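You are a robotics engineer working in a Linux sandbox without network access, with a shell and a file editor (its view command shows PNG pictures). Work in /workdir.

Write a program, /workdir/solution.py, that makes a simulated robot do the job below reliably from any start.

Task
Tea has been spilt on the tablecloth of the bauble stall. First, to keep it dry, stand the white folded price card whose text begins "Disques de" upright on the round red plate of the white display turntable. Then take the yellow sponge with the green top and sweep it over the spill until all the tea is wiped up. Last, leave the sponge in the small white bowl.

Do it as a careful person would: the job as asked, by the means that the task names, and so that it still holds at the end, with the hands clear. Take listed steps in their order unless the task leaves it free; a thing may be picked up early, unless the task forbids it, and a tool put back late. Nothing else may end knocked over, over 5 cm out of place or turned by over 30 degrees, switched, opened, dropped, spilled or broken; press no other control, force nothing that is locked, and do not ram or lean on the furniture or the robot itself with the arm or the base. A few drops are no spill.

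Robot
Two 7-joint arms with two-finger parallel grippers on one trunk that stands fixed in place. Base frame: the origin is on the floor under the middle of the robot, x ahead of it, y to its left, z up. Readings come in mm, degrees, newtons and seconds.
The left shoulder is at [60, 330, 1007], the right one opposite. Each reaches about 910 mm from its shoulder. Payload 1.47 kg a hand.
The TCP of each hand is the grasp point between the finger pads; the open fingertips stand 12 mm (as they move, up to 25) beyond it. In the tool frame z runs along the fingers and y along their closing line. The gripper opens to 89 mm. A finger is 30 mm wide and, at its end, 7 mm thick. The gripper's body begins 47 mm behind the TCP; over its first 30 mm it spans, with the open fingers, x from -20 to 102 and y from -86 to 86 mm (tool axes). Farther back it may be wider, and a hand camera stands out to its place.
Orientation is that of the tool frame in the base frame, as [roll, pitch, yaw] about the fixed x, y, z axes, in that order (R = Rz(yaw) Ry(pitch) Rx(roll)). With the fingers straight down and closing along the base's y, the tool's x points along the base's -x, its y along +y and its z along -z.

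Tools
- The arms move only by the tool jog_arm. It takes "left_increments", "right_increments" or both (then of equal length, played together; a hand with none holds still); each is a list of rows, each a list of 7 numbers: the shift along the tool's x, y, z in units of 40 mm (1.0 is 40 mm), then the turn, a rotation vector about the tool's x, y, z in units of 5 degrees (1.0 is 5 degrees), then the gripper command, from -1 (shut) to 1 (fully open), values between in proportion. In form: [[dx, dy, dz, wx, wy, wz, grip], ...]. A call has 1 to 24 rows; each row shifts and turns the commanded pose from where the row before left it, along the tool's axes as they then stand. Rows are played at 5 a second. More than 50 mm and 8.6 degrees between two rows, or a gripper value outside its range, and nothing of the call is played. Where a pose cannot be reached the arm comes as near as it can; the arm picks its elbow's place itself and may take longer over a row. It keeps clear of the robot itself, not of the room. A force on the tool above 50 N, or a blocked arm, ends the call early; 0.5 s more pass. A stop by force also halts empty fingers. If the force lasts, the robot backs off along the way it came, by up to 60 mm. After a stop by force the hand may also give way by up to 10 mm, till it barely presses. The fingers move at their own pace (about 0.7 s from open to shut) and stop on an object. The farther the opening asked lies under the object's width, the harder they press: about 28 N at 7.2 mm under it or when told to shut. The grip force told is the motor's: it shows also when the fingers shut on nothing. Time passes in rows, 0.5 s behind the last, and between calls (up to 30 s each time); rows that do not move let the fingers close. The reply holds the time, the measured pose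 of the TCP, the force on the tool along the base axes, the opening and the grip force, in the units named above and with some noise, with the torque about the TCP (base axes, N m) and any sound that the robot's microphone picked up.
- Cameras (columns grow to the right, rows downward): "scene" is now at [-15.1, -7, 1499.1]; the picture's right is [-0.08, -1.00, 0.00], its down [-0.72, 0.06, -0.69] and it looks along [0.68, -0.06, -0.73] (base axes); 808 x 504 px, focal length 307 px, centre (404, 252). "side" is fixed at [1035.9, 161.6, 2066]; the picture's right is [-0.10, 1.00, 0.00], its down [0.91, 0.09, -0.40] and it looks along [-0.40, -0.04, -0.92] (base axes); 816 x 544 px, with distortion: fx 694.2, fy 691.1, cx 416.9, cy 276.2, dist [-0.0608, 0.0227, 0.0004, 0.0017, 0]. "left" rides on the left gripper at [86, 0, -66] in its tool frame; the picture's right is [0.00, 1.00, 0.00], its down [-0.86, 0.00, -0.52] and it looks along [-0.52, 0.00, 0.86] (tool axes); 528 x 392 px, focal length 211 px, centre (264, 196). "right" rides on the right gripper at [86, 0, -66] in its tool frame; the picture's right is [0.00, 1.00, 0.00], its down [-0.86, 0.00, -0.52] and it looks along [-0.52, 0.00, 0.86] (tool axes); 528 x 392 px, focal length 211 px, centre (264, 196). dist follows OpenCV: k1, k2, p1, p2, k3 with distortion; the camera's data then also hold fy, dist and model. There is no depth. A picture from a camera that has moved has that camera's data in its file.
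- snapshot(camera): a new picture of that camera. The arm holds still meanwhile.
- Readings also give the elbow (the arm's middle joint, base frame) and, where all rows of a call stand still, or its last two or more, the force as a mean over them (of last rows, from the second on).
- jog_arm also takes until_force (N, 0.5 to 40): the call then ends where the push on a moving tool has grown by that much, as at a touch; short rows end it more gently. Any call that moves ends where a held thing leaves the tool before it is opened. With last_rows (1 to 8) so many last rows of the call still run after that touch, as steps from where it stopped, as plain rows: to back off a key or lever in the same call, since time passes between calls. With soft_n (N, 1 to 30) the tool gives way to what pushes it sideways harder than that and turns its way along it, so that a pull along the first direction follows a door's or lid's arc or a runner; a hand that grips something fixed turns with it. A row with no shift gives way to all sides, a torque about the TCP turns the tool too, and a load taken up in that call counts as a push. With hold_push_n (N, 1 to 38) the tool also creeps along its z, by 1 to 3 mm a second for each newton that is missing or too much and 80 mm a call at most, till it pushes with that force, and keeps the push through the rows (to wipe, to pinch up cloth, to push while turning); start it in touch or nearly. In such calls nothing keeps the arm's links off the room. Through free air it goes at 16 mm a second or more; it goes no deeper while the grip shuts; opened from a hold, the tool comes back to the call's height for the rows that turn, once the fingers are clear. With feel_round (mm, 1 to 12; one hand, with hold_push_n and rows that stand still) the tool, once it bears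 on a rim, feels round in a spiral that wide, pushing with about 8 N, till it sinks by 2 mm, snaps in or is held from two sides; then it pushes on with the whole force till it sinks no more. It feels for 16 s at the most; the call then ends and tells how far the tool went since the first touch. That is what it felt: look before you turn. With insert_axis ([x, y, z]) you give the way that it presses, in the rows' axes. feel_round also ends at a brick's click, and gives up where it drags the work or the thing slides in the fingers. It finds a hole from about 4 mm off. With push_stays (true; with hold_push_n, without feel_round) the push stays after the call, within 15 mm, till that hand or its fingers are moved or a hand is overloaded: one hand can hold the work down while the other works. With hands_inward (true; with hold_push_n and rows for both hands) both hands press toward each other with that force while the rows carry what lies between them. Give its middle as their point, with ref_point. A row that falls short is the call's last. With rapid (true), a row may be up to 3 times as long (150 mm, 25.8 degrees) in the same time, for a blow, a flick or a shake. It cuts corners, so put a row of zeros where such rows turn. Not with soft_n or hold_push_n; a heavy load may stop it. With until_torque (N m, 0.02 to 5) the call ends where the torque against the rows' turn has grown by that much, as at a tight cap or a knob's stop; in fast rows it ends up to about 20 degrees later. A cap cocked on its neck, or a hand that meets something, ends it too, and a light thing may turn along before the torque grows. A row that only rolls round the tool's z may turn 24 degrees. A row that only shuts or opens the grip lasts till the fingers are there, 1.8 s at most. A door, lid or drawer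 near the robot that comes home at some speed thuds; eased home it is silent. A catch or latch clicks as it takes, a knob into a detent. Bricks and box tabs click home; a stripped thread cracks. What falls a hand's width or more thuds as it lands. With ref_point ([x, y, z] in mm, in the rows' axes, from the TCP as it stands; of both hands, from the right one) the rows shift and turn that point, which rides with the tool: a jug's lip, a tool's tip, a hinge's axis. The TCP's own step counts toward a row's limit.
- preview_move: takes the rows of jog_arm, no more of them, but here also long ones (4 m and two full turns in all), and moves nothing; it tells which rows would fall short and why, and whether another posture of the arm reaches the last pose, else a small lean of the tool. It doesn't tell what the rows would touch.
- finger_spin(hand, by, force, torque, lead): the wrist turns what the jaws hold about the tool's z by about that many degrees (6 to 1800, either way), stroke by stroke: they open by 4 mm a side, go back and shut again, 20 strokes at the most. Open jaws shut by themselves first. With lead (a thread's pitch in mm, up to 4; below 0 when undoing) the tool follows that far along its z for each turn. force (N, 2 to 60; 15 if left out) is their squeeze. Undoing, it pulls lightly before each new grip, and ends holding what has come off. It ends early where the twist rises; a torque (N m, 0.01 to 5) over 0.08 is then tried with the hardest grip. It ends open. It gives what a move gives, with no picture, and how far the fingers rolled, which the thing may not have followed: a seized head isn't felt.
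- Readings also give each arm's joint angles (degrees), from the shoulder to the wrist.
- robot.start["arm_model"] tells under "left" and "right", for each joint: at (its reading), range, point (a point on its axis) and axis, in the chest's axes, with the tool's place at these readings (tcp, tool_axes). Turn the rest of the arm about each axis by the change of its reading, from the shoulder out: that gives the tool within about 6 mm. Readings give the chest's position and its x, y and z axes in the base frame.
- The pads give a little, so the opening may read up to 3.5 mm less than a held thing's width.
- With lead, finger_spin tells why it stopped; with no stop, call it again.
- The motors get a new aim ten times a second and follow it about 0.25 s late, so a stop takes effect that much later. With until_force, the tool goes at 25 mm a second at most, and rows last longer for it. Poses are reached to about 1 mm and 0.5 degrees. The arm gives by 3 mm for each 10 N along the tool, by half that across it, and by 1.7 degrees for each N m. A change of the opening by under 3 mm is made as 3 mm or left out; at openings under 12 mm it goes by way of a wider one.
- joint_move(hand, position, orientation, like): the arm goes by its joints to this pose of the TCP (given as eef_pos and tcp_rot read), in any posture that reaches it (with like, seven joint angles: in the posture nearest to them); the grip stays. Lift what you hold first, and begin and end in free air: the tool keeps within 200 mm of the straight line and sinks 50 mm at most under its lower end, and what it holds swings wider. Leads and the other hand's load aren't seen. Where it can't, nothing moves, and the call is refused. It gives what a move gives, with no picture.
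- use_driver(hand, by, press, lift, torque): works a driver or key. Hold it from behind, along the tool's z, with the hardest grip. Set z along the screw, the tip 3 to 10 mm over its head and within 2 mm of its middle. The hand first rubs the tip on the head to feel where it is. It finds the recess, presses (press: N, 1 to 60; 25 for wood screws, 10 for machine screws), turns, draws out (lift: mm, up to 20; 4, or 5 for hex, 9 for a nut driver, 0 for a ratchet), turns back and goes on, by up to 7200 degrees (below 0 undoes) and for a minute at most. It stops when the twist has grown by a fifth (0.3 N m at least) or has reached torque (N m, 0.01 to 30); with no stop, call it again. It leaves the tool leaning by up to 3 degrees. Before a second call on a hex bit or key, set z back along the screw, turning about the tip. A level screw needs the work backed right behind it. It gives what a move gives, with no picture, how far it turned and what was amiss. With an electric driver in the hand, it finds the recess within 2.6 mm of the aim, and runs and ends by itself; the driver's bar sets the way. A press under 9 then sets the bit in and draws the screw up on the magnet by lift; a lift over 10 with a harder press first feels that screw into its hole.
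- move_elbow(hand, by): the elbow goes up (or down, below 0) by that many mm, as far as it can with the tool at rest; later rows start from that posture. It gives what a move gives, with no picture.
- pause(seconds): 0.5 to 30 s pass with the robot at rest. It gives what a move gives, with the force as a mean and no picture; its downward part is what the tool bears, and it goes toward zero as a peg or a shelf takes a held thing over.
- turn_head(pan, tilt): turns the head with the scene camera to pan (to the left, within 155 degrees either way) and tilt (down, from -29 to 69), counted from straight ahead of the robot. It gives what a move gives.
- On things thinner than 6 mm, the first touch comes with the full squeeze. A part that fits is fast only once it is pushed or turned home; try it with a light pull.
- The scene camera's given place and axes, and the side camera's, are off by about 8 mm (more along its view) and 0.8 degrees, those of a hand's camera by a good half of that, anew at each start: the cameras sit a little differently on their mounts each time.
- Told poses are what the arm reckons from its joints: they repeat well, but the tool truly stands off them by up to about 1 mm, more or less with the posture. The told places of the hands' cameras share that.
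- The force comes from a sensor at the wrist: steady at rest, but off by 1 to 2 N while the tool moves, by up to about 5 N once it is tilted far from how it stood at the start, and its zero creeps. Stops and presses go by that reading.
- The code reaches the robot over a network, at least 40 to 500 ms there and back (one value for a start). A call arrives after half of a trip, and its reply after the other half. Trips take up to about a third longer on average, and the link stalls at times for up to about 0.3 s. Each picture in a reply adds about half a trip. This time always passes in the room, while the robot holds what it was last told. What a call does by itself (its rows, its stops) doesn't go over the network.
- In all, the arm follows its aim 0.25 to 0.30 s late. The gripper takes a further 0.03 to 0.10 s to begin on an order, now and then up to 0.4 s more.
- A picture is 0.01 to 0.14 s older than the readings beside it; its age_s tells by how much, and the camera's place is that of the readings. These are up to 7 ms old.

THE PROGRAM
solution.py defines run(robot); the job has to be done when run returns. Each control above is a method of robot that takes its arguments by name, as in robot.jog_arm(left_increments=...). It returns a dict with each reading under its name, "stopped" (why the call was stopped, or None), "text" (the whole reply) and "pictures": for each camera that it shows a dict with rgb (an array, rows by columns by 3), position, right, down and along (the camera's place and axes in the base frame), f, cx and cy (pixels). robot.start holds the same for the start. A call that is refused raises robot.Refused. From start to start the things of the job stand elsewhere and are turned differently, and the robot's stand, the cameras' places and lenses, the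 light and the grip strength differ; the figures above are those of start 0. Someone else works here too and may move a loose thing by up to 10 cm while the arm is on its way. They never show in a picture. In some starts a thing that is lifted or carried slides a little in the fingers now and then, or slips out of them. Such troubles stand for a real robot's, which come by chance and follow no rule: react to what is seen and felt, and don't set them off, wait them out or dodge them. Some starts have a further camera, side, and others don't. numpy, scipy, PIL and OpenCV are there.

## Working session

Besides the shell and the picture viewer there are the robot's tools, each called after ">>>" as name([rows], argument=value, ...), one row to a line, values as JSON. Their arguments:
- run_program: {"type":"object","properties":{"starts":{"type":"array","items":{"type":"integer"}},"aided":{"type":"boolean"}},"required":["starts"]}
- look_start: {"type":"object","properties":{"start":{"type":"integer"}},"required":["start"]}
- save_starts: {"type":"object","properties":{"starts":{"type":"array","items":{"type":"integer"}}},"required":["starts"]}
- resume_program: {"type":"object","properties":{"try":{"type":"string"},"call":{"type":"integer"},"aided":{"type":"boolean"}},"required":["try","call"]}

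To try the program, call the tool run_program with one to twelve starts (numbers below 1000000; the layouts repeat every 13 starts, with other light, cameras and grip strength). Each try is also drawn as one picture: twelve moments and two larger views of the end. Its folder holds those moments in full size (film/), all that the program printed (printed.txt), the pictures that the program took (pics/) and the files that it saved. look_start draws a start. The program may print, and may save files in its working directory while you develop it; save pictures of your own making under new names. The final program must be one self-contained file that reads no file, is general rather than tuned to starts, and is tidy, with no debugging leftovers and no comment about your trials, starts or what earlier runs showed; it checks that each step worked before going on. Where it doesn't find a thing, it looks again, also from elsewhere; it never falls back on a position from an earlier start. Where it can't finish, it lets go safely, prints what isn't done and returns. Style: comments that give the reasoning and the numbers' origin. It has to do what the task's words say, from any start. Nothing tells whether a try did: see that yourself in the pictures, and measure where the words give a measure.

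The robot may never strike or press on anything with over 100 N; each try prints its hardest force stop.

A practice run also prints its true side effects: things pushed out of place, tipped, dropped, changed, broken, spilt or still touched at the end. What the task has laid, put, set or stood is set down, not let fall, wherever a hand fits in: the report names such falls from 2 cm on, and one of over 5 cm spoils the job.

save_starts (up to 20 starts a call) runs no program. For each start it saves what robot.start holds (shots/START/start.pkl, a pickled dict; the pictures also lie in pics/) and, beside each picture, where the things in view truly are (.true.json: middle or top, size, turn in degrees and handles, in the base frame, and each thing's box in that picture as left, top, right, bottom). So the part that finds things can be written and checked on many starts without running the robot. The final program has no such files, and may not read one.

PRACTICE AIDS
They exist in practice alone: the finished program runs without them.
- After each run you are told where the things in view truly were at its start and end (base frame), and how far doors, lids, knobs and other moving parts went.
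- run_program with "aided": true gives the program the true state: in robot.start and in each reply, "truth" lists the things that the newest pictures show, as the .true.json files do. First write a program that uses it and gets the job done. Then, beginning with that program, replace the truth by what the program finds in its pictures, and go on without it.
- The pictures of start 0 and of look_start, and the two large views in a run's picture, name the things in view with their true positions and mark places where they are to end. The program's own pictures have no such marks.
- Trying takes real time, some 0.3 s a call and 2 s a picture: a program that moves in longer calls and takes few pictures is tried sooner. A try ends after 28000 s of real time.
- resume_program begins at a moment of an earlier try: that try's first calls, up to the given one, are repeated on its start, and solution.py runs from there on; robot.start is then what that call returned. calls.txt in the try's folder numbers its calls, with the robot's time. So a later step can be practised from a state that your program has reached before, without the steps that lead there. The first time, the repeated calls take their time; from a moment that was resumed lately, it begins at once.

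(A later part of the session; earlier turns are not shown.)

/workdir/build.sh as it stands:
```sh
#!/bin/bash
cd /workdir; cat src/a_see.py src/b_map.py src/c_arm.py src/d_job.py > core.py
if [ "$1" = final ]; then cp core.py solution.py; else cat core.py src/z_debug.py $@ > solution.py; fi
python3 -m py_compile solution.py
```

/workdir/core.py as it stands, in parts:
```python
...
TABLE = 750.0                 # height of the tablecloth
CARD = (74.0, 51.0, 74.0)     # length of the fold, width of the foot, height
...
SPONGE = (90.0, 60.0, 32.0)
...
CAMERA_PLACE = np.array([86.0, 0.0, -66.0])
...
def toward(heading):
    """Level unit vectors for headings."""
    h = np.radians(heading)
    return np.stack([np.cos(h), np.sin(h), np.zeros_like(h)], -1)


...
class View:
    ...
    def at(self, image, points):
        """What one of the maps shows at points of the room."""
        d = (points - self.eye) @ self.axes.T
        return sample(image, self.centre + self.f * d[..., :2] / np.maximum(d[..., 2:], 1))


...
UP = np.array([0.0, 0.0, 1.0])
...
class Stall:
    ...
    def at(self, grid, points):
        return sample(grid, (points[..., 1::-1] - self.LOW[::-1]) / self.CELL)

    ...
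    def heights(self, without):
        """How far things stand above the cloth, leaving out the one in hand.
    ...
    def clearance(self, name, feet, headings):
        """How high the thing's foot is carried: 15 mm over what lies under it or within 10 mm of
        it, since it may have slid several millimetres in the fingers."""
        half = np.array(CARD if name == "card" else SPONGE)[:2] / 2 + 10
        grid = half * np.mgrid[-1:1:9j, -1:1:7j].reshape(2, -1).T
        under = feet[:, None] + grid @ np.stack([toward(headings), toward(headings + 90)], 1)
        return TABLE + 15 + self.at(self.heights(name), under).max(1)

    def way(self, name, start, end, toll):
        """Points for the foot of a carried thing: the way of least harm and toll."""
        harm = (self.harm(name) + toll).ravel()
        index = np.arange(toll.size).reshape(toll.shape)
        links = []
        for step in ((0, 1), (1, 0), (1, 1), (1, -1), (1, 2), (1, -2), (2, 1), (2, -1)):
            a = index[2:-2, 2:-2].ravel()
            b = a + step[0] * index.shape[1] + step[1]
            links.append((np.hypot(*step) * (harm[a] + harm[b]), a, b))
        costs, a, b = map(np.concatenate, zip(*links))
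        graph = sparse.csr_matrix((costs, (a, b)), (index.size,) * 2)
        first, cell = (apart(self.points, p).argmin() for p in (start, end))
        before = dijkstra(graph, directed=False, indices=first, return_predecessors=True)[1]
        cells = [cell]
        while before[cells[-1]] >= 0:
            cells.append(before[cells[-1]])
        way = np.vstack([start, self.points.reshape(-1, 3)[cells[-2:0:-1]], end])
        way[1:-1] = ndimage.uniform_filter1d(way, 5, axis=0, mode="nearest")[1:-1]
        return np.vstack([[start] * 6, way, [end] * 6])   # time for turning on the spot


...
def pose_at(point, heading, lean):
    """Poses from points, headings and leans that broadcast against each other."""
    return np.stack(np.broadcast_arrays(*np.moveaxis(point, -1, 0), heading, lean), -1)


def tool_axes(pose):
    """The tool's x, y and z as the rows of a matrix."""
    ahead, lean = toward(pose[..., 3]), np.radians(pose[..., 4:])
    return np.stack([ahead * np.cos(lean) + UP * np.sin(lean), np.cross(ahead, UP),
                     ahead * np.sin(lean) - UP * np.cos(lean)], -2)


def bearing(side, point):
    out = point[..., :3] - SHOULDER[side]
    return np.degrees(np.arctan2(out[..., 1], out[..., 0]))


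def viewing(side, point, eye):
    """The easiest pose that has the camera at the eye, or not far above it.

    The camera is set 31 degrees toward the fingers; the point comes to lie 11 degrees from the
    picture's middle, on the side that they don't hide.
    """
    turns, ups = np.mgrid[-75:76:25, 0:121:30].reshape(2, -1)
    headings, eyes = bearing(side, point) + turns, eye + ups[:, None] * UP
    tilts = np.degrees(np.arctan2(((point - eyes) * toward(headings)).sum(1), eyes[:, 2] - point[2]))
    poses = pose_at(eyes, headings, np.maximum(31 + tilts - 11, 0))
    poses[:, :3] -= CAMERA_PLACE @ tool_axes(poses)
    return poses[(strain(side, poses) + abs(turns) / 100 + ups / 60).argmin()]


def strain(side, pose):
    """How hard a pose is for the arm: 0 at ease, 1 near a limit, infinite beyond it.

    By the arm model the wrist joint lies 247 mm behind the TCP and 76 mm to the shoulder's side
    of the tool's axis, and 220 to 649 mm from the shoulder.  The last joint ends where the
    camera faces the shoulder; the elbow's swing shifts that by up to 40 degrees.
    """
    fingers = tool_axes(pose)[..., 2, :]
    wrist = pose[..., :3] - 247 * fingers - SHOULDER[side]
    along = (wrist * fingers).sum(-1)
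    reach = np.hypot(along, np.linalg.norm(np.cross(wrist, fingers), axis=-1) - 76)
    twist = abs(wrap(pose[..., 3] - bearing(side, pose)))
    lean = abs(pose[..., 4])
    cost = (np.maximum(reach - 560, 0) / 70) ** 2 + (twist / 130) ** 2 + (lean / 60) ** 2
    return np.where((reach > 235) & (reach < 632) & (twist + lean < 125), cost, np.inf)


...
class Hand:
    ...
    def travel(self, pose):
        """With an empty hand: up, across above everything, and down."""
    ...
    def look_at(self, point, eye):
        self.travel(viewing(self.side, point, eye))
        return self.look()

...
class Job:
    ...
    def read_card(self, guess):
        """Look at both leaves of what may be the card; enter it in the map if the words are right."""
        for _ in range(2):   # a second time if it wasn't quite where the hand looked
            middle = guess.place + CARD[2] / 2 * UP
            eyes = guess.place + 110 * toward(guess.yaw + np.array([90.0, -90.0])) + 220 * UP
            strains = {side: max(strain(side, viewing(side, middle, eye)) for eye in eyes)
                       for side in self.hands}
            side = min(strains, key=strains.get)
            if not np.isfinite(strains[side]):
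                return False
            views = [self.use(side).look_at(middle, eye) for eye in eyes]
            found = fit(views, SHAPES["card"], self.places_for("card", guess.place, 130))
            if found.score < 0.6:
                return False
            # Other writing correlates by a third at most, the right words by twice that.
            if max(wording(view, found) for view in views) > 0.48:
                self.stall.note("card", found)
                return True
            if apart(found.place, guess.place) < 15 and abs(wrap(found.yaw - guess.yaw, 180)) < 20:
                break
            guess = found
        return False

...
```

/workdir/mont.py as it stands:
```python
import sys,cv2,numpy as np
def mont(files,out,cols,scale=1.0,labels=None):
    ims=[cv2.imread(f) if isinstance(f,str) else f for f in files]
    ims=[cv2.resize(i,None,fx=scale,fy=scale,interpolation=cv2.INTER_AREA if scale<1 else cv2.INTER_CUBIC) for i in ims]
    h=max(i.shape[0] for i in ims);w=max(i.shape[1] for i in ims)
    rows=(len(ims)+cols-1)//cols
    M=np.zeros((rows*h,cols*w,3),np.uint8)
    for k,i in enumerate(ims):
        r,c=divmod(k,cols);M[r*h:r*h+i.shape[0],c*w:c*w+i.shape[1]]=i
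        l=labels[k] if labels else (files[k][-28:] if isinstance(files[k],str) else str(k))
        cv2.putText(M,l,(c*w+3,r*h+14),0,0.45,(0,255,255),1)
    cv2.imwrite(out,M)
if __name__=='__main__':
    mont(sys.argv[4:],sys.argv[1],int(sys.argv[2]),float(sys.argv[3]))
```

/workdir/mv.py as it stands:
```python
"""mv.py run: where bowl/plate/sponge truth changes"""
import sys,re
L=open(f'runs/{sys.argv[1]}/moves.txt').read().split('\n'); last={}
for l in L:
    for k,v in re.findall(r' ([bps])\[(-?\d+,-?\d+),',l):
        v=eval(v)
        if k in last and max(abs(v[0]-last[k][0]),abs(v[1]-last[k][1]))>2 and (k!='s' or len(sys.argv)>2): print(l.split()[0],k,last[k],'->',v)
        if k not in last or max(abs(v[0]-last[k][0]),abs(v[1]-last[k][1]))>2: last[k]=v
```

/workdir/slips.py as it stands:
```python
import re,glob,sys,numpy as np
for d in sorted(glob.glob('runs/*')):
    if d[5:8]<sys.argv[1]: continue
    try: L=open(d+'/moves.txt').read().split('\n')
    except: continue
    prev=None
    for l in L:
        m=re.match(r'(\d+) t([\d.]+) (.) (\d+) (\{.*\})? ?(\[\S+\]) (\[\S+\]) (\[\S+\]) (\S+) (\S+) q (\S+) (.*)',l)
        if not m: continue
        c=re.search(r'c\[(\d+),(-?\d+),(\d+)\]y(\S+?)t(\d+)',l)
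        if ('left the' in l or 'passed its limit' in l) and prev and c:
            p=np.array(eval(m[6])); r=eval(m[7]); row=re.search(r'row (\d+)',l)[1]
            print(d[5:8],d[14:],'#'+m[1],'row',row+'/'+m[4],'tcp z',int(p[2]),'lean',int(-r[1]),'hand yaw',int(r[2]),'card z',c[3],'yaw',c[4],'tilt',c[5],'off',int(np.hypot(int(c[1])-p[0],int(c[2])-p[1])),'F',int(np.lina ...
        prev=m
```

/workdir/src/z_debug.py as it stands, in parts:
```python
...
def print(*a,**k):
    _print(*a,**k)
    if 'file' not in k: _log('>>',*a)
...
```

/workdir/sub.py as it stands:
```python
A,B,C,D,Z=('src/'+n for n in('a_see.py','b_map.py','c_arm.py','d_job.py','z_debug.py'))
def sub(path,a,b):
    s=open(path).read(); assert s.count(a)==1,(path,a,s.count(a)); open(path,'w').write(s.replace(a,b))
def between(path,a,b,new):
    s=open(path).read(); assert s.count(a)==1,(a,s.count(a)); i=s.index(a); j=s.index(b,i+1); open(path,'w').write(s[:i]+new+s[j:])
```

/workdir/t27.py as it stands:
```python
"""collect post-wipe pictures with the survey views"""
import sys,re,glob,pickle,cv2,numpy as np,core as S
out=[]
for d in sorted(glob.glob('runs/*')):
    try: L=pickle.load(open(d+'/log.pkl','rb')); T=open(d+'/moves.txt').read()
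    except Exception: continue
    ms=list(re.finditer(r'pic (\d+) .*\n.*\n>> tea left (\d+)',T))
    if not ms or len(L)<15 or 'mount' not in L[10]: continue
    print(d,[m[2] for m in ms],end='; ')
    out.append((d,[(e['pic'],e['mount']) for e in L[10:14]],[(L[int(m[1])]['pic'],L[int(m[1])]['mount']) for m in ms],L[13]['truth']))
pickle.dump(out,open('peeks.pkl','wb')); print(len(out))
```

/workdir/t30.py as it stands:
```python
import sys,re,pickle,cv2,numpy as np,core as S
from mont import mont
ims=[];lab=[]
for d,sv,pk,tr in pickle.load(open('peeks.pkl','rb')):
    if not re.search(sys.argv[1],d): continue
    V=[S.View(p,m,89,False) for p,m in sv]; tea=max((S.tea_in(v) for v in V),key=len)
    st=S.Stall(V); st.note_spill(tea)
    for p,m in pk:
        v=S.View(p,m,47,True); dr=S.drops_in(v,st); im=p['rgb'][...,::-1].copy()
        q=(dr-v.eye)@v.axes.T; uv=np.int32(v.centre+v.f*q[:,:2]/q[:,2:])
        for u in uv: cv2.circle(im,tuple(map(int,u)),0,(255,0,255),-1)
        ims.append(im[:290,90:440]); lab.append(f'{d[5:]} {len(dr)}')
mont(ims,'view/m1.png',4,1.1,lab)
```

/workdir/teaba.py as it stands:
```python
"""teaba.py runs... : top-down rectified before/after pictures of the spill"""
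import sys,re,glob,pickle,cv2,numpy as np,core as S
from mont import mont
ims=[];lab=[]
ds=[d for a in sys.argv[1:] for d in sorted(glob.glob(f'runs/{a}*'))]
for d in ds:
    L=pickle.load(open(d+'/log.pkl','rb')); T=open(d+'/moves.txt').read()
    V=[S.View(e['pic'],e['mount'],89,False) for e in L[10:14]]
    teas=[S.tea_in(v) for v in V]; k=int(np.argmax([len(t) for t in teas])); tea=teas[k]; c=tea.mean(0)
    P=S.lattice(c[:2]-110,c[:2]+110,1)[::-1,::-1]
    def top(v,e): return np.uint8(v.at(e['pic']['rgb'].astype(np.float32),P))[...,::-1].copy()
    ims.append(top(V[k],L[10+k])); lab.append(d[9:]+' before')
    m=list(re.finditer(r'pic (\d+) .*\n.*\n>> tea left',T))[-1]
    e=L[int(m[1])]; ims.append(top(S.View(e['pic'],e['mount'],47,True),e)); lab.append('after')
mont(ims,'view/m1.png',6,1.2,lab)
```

```bash
cd /workdir && export OMP_NUM_THREADS=1 OPENBLAS_NUM_THREADS=1 && python3 - <<'E'
from sub import *
between(C,'def viewing(side, point, eye):','def strain(side, pose):','''def viewing(side, point, eye):
    """The easiest pose that has the camera at the eye or not far above it: (cost, pose).  If there
    is none in reach, the camera stays nearer to the shoulder.

    The camera is set 31 degrees toward the fingers; the point comes to lie 11 degrees from the
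    picture's middle, on the side that they don't hide.
    """
    turns, ups, backs = np.mgrid[-75:76:25, 0:121:30, 0:301:60].reshape(3, -1)
    headings = bearing(side, point) + turns
    eyes = eye + ups[:, None] * UP - backs[:, None] * toward(bearing(side, point))
    tilts = np.degrees(np.arctan2(((point - eyes) * toward(headings)).sum(1), eyes[:, 2] - point[2]))
    poses = pose_at(eyes, headings, np.maximum(31 + tilts - 11, 0))
    poses[:, :3] -= CAMERA_PLACE @ tool_axes(poses)
    costs = strain(side, poses) + abs(turns) / 100 + ups / 60 + backs / 10
    return costs.min(), poses[costs.argmin()]


''')
sub(C,'self.travel(viewing(self.side, point, eye))','self.travel(viewing(self.side, point, eye)[1])')
sub(D,'''            strains = {side: max(strain(side, viewing(side, middle, eye)) for eye in eyes)
                       for side in self.hands}
            side = min(strains, key=strains.get)
            if not np.isfinite(strains[side]):
                return False
''','''            side = min(self.hands, key=lambda side: sum(viewing(side, middle, eye)[0] for eye in eyes))
''')
between(B,'        """How high the thing\'s foot is carried','    def way(self','''        """How high the thing's foot is carried: 15 mm over what lies under it or within 10 mm of
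        it, since it may have slid several millimetres in the fingers.  The card is also kept 40 mm
        over the cloth: if it slips out, its fold then drops below the moving fingertips."""
        size, least = (CARD, 40) if name == "card" else (SPONGE, 0)
        grid = (np.array(size[:2]) / 2 + 10) * np.mgrid[-1:1:9j, -1:1:7j].reshape(2, -1).T
        under = feet[:, None] + grid @ np.stack([toward(headings), toward(headings + 90)], 1)
        return TABLE + np.maximum(15 + self.at(self.heights(name), under).max(1), least)

''')
E
./build.sh; python3 - <<'E'
import core as S, numpy as np
for side in ('left','right'):
  bad=0;n=0
  for x in range(400,901,50):
    for y in range(-600,751,50):
        if (y>0)!=(side=='left'): continue
        for e in [(-45,-85),(-45,85),(65,0),(-110,0)]:
            p=np.array([x,y,780.]); c,q=S.viewing(side,p,p+(*e,240)); n+=1; bad+=not np.isfinite(c)
  print(side,bad,n)
E
python3 t27.py >/dev/null; python3 t30.py '036'; python3 mv.py 036
```

```text
left 0 660
right 0 572Traceback (most recent call last):
  File "/workdir/mv.py", line 3, in <module>
    L=open(f'runs/{sys.argv[1]}/moves.txt').read().split('\n'); last={}
      ~~~~^^^^^^^^^^^^^^^^^^^^^^^^^^^^^^^^^
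FileNotFoundError: [Errno 2] No such file or directory: 'runs/036/moves.txt'
```

View /workdir/view/m1.png

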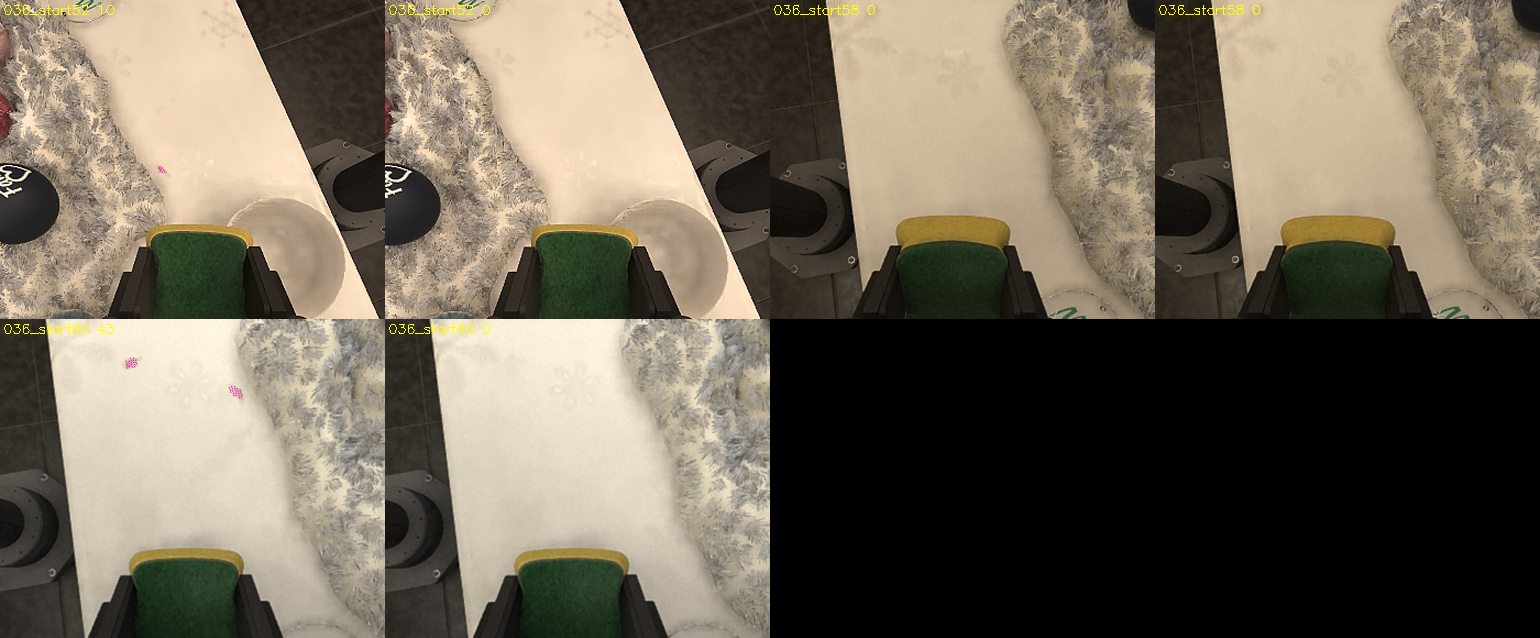

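>>> run_program(starts=[59,61,62,63,64,65], aided=true)

```text
start 59: the program ran to its end; ended at 383 s after 201 calls; force stops 0; side effects: none; picture: runs/038_start59/film.png
truly, at the start (base frame, mm): christmas disc price card middle [554.0, -313.0, 787.0], turned 74.0 degrees; turntable top [632.0, 407.0, 796.0], turned -145.0 degrees; sponge middle [621.0, -41.0, 766.0]; weighing bowl middle [555.0, 166.0, 774.0], turned -93.0 degrees; bauble middle [741.0, -147.0, 814.0], turned -27.0 degrees; acrylic disc middle [644.0, -387.0, 751.0], turned -52.0 degrees; bauble cap middle [757.0, -115.0, 823.0], turned -27.0 degrees; bauble middle [753.0, -323.0, 790.0], turned -33.0 degrees; bauble middle [770.0, -253.0, 787.0], turned -32.0 degrees; bauble cap middle [773.0, -293.0, 797.0], turned -33.0 degrees; acrylic disc middle [567.0, -453.0, 751.0], turned -60.0 degrees; bauble cap middle [788.0, -223.0, 794.0], turned -32.0 degrees; bauble cap middle [776.0, -373.0, 795.0], turned -36.0 degrees; bauble middle [754.0, -403.0, 789.0], turned -36.0 degrees; bauble middle [818.0, -297.0, 787.0], turned -87.0 degrees; bauble middle [749.0, -30.0, 786.0], turned -25.0 degrees
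truly, at the end (base frame, mm): christmas disc price card middle [633.0, 405.0, 833.0], turned -80.0 degrees; turntable top [632.0, 408.0, 796.0], turned -145.0 degrees; sponge middle [563.0, 177.0, 799.0]; weighing bowl middle [555.0, 166.0, 774.0], turned -92.0 degrees; wooden peg middle [463.0, -513.0, 746.0], turned -90.0 degrees; turntable switch middle [591.0, 478.0, 767.0], slid to 0.0 (shut 0.0, open 14.0); eighteen euro price card middle [535.0, -648.0, 753.0], turned -86.0 degrees; acrylic disc middle [567.0, -453.0, 751.0], turned -60.0 degrees; acrylic disc middle [600.0, -556.0, 751.0], turned -70.0 degrees; bauble cap middle [643.0, -680.0, 830.0], turned -56.0 degrees; turntable plate middle [632.0, 408.0, 792.0], turned to 0.1 degrees (shut 0.0, open 360.0); bauble middle [629.0, -672.0, 797.0], turned -56.0 degrees; display turntable middle [632.0, 408.0, 768.0], turned -145.0 degrees; speckled card stand middle [639.0, -660.0, 761.0], turned -89.0 degrees; acrylic disc middle [669.0, -491.0, 751.0], turned -62.0 degrees; acrylic disc middle [644.0, -387.0, 751.0], turned -52.0 degrees
truly, parts that move: turntable switch slides from 0 (shut) to 14 (open) mm: 0 at the start, 0 to 0 on the way, 0 at the end; turntable plate turns from 0 (shut) to 360 (open) degrees: 0 at the start, -0.1 to 0.1 on the way, 0.1 at the end; cash box key turns from 0 (shut) to 90 (open) degrees: 0 at the start, 0 to 0 on the way, 0 at the end; cash box lid turns from 0 (shut) to 105 (open) degrees: -0 at the start, -0 to -0 on the way, -0 at the end
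Looking again: stopped in row 23 (left hand): the held thing left the tool; the commanded pose is now the meas
Looking again: stopped in row 6 (left hand): the held thing left the tool; the commanded pose is now the measu
Looking again: stopped in row 14 (left hand): the held thing left the tool; the commanded pose is now the meas
Done.

start 61: the program ran to its end; ended at 367 s after 185 calls; force stops 0; side effects: none; picture: runs/038_start61/film.png
truly, at the start (base frame, mm): christmas disc price card middle [527.0, -251.0, 787.0], turned -81.0 degrees; turntable top [560.0, 397.0, 796.0], turned -85.0 degrees; sponge middle [618.0, -11.0, 766.0]; weighing bowl middle [720.0, 179.0, 774.0], turned -38.0 degrees; turntable switch middle [478.0, 397.0, 767.0], slid to 0.0 (shut 0.0, open 14.0); turntable plate middle [560.0, 397.0, 792.0], turned to 0.0 degrees (shut 0.0, open 360.0); display turntable middle [560.0, 397.0, 768.0], turned -85.0 degrees; acrylic disc middle [567.0, -403.0, 751.0], turned -60.0 degrees; acrylic disc middle [644.0, -337.0, 751.0], turned -52.0 degrees; bauble middle [741.0, -97.0, 814.0], turned -27.0 degrees; wooden peg middle [463.0, -463.0, 746.0], turned -90.0 degrees; bauble cap middle [757.0, -65.0, 823.0], turned -27.0 degrees; bauble cap middle [764.0, 51.0, 795.0], turned -25.0 degrees; bauble middle [749.0, 20.0, 786.0], turned -25.0 degrees; bauble middle [753.0, -273.0, 790.0], turned -33.0 degrees; bauble cap middle [773.0, -243.0, 797.0], turned -33.0 degrees
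truly, at the end (base frame, mm): christmas disc price card middle [563.0, 397.0, 833.0], turned -80.0 degrees; turntable top [560.0, 397.0, 796.0], turned -85.0 degrees; sponge middle [733.0, 177.0, 800.0]; weighing bowl middle [720.0, 179.0, 774.0], turned -38.0 degrees; wooden peg middle [463.0, -463.0, 746.0], turned -90.0 degrees; turntable switch middle [478.0, 397.0, 767.0], slid to 0.0 (shut 0.0, open 14.0); turntable plate middle [560.0, 397.0, 792.0], turned to -0.1 degrees (shut 0.0, open 360.0); eighteen euro price card middle [535.0, -598.0, 753.0], turned -86.0 degrees; bauble cap middle [643.0, -630.0, 830.0], turned -56.0 degrees; display turntable middle [560.0, 397.0, 768.0], turned -85.0 degrees; bauble middle [629.0, -622.0, 797.0], turned -56.0 degrees; acrylic disc middle [600.0, -506.0, 751.0], turned -70.0 degrees; acrylic disc middle [567.0, -403.0, 751.0], turned -60.0 degrees; speckled card stand middle [639.0, -610.0, 761.0], turned -89.0 degrees; bauble cap middle [642.0, -745.0, 831.0], turned -64.0 degrees; bauble middle [630.0, -739.0, 797.0], turned -64.0 degrees
truly, parts that move: turntable switch slides from 0 (shut) to 14 (open) mm: 0 at the start, 0 to 0 on the way, 0 at the end; turntable plate turns from 0 (shut) to 360 (open) degrees: 0 at the start, -0.1 to 0 on the way, -0.1 at the end
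Looking again: stopped in row 12 (left hand): the held thing left the tool; the commanded pose is now the meas
Looking again: stopped in row 14 (left hand): the held thing left the tool; the commanded pose is now the meas
Done.

start 62: the program ran to its end; ended at 280 s after 149 calls; force stops 0; side effects: none; picture: runs/038_start62/film.png
truly, at the start (base frame, mm): christmas disc price card middle [565.0, -303.0, 787.0], turned -56.0 degrees; turntable top [576.0, 336.0, 796.0], turned -29.0 degrees; sponge middle [578.0, -7.0, 766.0]; weighing bowl middle [523.0, 154.0, 774.0], turned 77.0 degrees; acrylic disc middle [644.0, -337.0, 751.0], turned -52.0 degrees; acrylic disc middle [567.0, -403.0, 751.0], turned -60.0 degrees; bauble middle [741.0, -97.0, 814.0], turned -27.0 degrees; bauble middle [753.0, -273.0, 790.0], turned -33.0 degrees; bauble cap middle [757.0, -65.0, 823.0], turned -27.0 degrees; turntable switch middle [531.0, 268.0, 767.0], slid to 0.0 (shut 0.0, open 14.0); bauble cap middle [773.0, -243.0, 797.0], turned -33.0 degrees; bauble middle [770.0, -203.0, 787.0], turned -32.0 degrees; bauble cap middle [788.0, -173.0, 794.0], turned -32.0 degrees; wooden peg middle [463.0, -463.0, 746.0], turned -90.0 degrees; turntable plate middle [576.0, 336.0, 792.0], turned to 0.0 degrees (shut 0.0, open 360.0); bauble middle [754.0, -353.0, 789.0], turned -36.0 degrees
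truly, at the end (base frame, mm): christmas disc price card middle [577.0, 334.0, 833.0], turned -60.0 degrees; turntable top [576.0, 336.0, 796.0], turned -29.0 degrees; sponge middle [532.0, 164.0, 800.0]; weighing bowl middle [523.0, 154.0, 774.0], turned 76.0 degrees; wooden peg middle [463.0, -463.0, 746.0], turned -90.0 degrees; eighteen euro price card middle [535.0, -598.0, 753.0], turned -86.0 degrees; bauble cap middle [643.0, -630.0, 830.0], turned -56.0 degrees; bauble middle [629.0, -622.0, 797.0], turned -56.0 degrees; acrylic disc middle [600.0, -506.0, 751.0], turned -70.0 degrees; acrylic disc middle [567.0, -403.0, 751.0], turned -60.0 degrees; turntable plate middle [576.0, 336.0, 792.0], turned to -0.1 degrees (shut 0.0, open 360.0); speckled card stand middle [639.0, -610.0, 761.0], turned -89.0 degrees; display turntable middle [576.0, 336.0, 768.0], turned -29.0 degrees; bauble cap middle [642.0, -745.0, 831.0], turned -64.0 degrees; bauble middle [630.0, -739.0, 797.0], turned -64.0 degrees; turntable switch middle [531.0, 268.0, 767.0], slid to 0.0 (shut 0.0, open 14.0)
truly, parts that move: turntable switch slides from 0 (shut) to 14 (open) mm: 0 at the start, 0 to 0 on the way, 0 at the end; turntable plate turns from 0 (shut) to 360 (open) degrees: 0 at the start, -0.1 to 0 on the way, -0.1 at the end
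Done.

start 63: the program ran to its end; ended at 310 s after 150 calls; force stops 0; side effects: none; picture: runs/038_start63/film.png
truly, at the start (base frame, mm): christmas disc price card middle [558.0, -246.0, 787.0], turned 161.0 degrees; turntable top [619.0, 379.0, 796.0], turned 158.0 degrees; sponge middle [531.0, -2.0, 766.0]; weighing bowl middle [640.0, 167.0, 774.0], turned 57.0 degrees; bauble middle [741.0, -96.0, 814.0], turned -27.0 degrees; bauble cap middle [757.0, -65.0, 823.0], turned -27.0 degrees; turntable plate middle [619.0, 379.0, 792.0], turned to 0.0 degrees (shut 0.0, open 360.0); display turntable middle [619.0, 379.0, 768.0], turned 158.0 degrees; acrylic disc middle [644.0, -337.0, 751.0], turned -52.0 degrees; bauble middle [749.0, 20.0, 786.0], turned -25.0 degrees; bauble middle [770.0, -203.0, 787.0], turned -32.0 degrees; bauble cap middle [788.0, -173.0, 794.0], turned -32.0 degrees; acrylic disc middle [567.0, -403.0, 751.0], turned -60.0 degrees; bauble middle [753.0, -273.0, 790.0], turned -33.0 degrees; bauble cap middle [773.0, -243.0, 797.0], turned -33.0 degrees; bauble cap middle [764.0, 51.0, 795.0], turned -25.0 degrees
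truly, at the end (base frame, mm): christmas disc price card middle [620.0, 378.0, 833.0], turned 141.0 degrees; turntable top [619.0, 379.0, 796.0], turned 157.0 degrees; sponge middle [650.0, 176.0, 800.0]; weighing bowl middle [640.0, 167.0, 774.0], turned 57.0 degrees; wooden peg middle [463.0, -463.0, 746.0], turned -90.0 degrees; eighteen euro price card middle [535.0, -598.0, 753.0], turned -86.0 degrees; bauble cap middle [643.0, -629.0, 830.0], turned -56.0 degrees; bauble middle [629.0, -622.0, 797.0], turned -56.0 degrees; acrylic disc middle [600.0, -506.0, 751.0], turned -70.0 degrees; acrylic disc middle [567.0, -403.0, 751.0], turned -60.0 degrees; turntable plate middle [619.0, 379.0, 792.0], turned to -0.1 degrees (shut 0.0, open 360.0); speckled card stand middle [639.0, -610.0, 761.0], turned -89.0 degrees; display turntable middle [619.0, 379.0, 768.0], turned 158.0 degrees; turntable switch middle [657.0, 452.0, 767.0], slid to 0.0 (shut 0.0, open 14.0); bauble cap middle [642.0, -745.0, 831.0], turned -64.0 degrees; bauble middle [630.0, -738.0, 797.0], turned -64.0 degrees
truly, parts that move: turntable plate turns from 0 (shut) to 360 (open) degrees: 0 at the start, -0.1 to 0 on the way, -0.1 at the end; turntable switch slides from 0 (shut) to 14 (open) mm: 0 at the start, 0 to 0 on the way, 0 at the end; cash box key turns from 0 (shut) to 90 (open) degrees: 0 at the start, 0 to 0 on the way, 0 at the end
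Done.

start 64: the program ran to its end; ended at 341 s after 149 calls; force stops 0; side effects: none; picture: runs/038_start64/film.png
truly, at the start (base frame, mm): christmas disc price card middle [511.0, -295.0, 787.0], turned 92.0 degrees; turntable top [565.0, 547.0, 796.0], turned -152.0 degrees; sponge middle [500.0, 33.0, 766.0]; weighing bowl middle [485.0, 305.0, 774.0], turned 176.0 degrees; bauble middle [691.0, -97.0, 814.0], turned -27.0 degrees; bauble cap middle [707.0, -65.0, 823.0], turned -27.0 degrees; acrylic disc middle [594.0, -337.0, 751.0], turned -52.0 degrees; bauble middle [720.0, -203.0, 787.0], turned -32.0 degrees; bauble middle [703.0, -273.0, 790.0], turned -33.0 degrees; bauble cap middle [723.0, -243.0, 797.0], turned -33.0 degrees; bauble cap middle [738.0, -173.0, 794.0], turned -32.0 degrees; turntable plate middle [565.0, 547.0, 792.0], turned to 0.0 degrees (shut 0.0, open 360.0); acrylic disc middle [517.0, -403.0, 751.0], turned -60.0 degrees; bauble middle [699.0, 20.0, 786.0], turned -25.0 degrees; display turntable middle [565.0, 547.0, 768.0], turned -152.0 degrees; bauble cap middle [714.0, 51.0, 795.0], turned -25.0 degrees
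truly, at the end (base frame, mm): christmas disc price card middle [565.0, 548.0, 833.0], turned -100.0 degrees; turntable top [565.0, 547.0, 796.0], turned -151.0 degrees; sponge middle [492.0, 316.0, 800.0]; weighing bowl middle [485.0, 305.0, 774.0], turned 176.0 degrees; turntable plate middle [565.0, 547.0, 792.0], turned to 0.4 degrees (shut 0.0, open 360.0); bauble cap middle [593.0, -630.0, 830.0], turned -56.0 degrees; wooden peg middle [413.0, -463.0, 746.0], turned -90.0 degrees; eighteen euro price card middle [485.0, -598.0, 753.0], turned -86.0 degrees; bauble middle [579.0, -622.0, 797.0], turned -56.0 degrees; display turntable middle [565.0, 547.0, 768.0], turned -152.0 degrees; turntable switch middle [533.0, 622.0, 767.0], slid to 0.0 (shut 0.0, open 14.0); acrylic disc middle [550.0, -506.0, 751.0], turned -70.0 degrees; acrylic disc middle [517.0, -403.0, 751.0], turned -60.0 degrees; speckled card stand middle [589.0, -610.0, 761.0], turned -89.0 degrees; bauble cap middle [592.0, -745.0, 831.0], turned -64.0 degrees; bauble middle [580.0, -739.0, 797.0], turned -64.0 degrees
truly, parts that move: turntable plate turns from 0 (shut) to 360 (open) degrees: 0 at the start, 0 to 0.5 on the way, 0.4 at the end; cash box key turns from 0 (shut) to 90 (open) degrees: 0 at the start, 0 to 0 on the way, 0 at the end; cash box lid turns from 0 (shut) to 105 (open) degrees: -0 at the start, -0 to -0 on the way, -0 at the end; turntable switch slides from 0 (shut) to 14 (open) mm: 0 at the start, 0 to 0 on the way, 0 at the end
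Done.

start 65: the program ran to its end; ended at 319 s after 163 calls; force stops 0; side effects: none; picture: runs/038_start65/film.png
truly, at the start (base frame, mm): christmas disc price card middle [600.0, -243.0, 787.0], turned -159.0 degrees; turntable top [621.0, 458.0, 796.0], turned -103.0 degrees; sponge middle [730.0, 152.0, 766.0]; weighing bowl middle [565.0, 11.0, 774.0], turned -149.0 degrees; turntable plate middle [621.0, 458.0, 792.0], turned to 0.0 degrees (shut 0.0, open 360.0); turntable switch middle [543.0, 483.0, 767.0], slid to 0.0 (shut 0.0, open 14.0); display turntable middle [621.0, 458.0, 768.0], turned -103.0 degrees; acrylic disc middle [567.0, -403.0, 751.0], turned -60.0 degrees; acrylic disc middle [644.0, -337.0, 751.0], turned -52.0 degrees; bauble middle [741.0, -97.0, 814.0], turned -27.0 degrees; wooden peg middle [463.0, -463.0, 746.0], turned -90.0 degrees; bauble cap middle [757.0, -65.0, 823.0], turned -27.0 degrees; bauble middle [753.0, -273.0, 790.0], turned -33.0 degrees; bauble middle [770.0, -203.0, 787.0], turned -32.0 degrees; bauble cap middle [773.0, -243.0, 797.0], turned -33.0 degrees; bauble cap middle [764.0, 51.0, 795.0], turned -25.0 degrees
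truly, at the end (base frame, mm): christmas disc price card middle [621.0, 457.0, 833.0], turned -120.0 degrees; turntable top [621.0, 458.0, 796.0], turned -103.0 degrees; sponge middle [576.0, 4.0, 799.0]; weighing bowl middle [565.0, 11.0, 774.0], turned -149.0 degrees; wooden peg middle [463.0, -463.0, 746.0], turned -90.0 degrees; turntable switch middle [543.0, 483.0, 767.0], slid to 0.0 (shut 0.0, open 14.0); eighteen euro price card middle [535.0, -598.0, 753.0], turned -86.0 degrees; bauble cap middle [643.0, -630.0, 830.0], turned -56.0 degrees; turntable plate middle [621.0, 458.0, 792.0], turned to -0.1 degrees (shut 0.0, open 360.0); bauble middle [629.0, -622.0, 797.0], turned -56.0 degrees; acrylic disc middle [600.0, -506.0, 751.0], turned -70.0 degrees; display turntable middle [621.0, 458.0, 768.0], turned -103.0 degrees; acrylic disc middle [567.0, -403.0, 751.0], turned -60.0 degrees; speckled card stand middle [639.0, -610.0, 761.0], turned -89.0 degrees; bauble cap middle [642.0, -745.0, 831.0], turned -64.0 degrees; bauble middle [630.0, -739.0, 797.0], turned -64.0 degrees
truly, parts that move: turntable plate turns from 0 (shut) to 360 (open) degrees: 0 at the start, -0.1 to 0 on the way, -0.1 at the end; turntable switch slides from 0 (shut) to 14 (open) mm: 0 at the start, 0 to 0 on the way, 0 at the end; cash box lid turns from 0 (shut) to 105 (open) degrees: -0 at the start, -0 to -0 on the way, -0 at the end; cash box key turns from 0 (shut) to 90 (open) degrees: 0 at the start, 0 to 0 on the way, 0 at the end
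Done.
```

```bash
cd /workdir && export OMP_NUM_THREADS=1 OPENBLAS_NUM_THREADS=1; python3 slips.py 038; grep 'tea left' runs/038*/moves.txt | sed 's/runs.038_//; s/.moves.txt:>> tea left//' | tr '\n' ';'; echo; python3 ev.py 038 | grep 'Fmax\|F[1-9][0-9]\|tumbled' | tr '\n' ';'; echo; cat exp_drop.py; python3 teaba.py 038; python3 - <<'E'
import cv2; im=cv2.imread('view/m1.png'); cv2.imwrite('view/m1.png',cv2.resize(im,None,fx=.8,fy=.8,interpolation=cv2.INTER_AREA))
E
```

```text
038 59 #66 row 23/24 tcp z 858 lean 29 hand yaw -117 card z 787 yaw -117.0 tilt 0 off 34 F 0 o 15.7
038 59 #81 row 6/19 tcp z 852 lean 0 hand yaw -114 card z 787 yaw -127.0 tilt 0 off 40 F 0 o 14.8
038 59 #96 row 14/16 tcp z 873 lean 0 hand yaw 90 card z 787 yaw -81.0 tilt 0 off 62 F 0 o 14.8
038 61 #54 row 12/24 tcp z 862 lean 25 hand yaw -90 card z 787 yaw -89.0 tilt 0 off 55 F 1 o 15.1
038 61 #75 row 14/20 tcp z 862 lean 5 hand yaw -80 card z 787 yaw -90.0 tilt 0 off 88 F 0 o 14.8
start59 516;start59 0;start59 0;start61 416;start61 0;start61 0;start62 412;start62 0;start62 0;start63 410;start63 0;start63 0;start64 382;start64 0;start64 0;start65 406;start65 0;start65 0;
Fmax 3.8;Fmax 3.8;Fmax 4.6;Fmax 3.6;Fmax 4.4;Fmax 3.9;

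_DROP={'n':0,'r':None,'job':None}
_play=Hand.play
def _pl(s,rows,**o):
    if _DROP['r'] and s.opening==16 and not o and len(rows)>2 and s.read('grasp_force')>1.2 and any(abs(r[0])+abs(r[1])>0.1 for r in rows):
        p=np.array(s.read('eef_pos')); R=s.rotation(); c=_DROP['job'].stall.things['plate'].place; d0=apart(p,c)
        for i,r in enumerate(rows):
            p=p+R@(40*np.array(r[:3])); R=R@Rotation.from_rotvec(5*np.array(r[3:6]),degrees=True).as_matrix()
            if apart(p,c)<_DROP['r']<d0:
                rows=[list(r) for r in rows[:i+3]]
                for r in rows[i:i+2]: r[6]=30/44.5-1
                _play(s,rows); _log('>> DROP at',p.round(),'r',round(_DROP['r']),_short()); _DROP['r']=None; _DROP['n']+=1
                return 'injected drop'
    return _play(s,rows,**o)
Hand.play=_pl
def _exp(robot):
    job=Job(robot); _DROP['job']=job; job.take_stock()
    rng=np.random.default_rng(int(robot.start['left_eef_pos'][0]))
    try:
        for k in range(3):
            _DROP['r']=rng.uniform(55,105)
            job.persist('card',job.stand_card)
            _log('>> STANDS',_short())
            if k<2:
                def away():
                    if job.stall.things['card'].place[2]==TABLE: return True
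                    hand=job.take('card',lambda side,lean:job.over_plate(side,lean)[0]); job.put_aside(hand,'card'); return True
                _DROP['r']=None; job.persist('card',away)
    except (Impossible,Mishap) as e: print('Stopped',e)
_run=_exp
```

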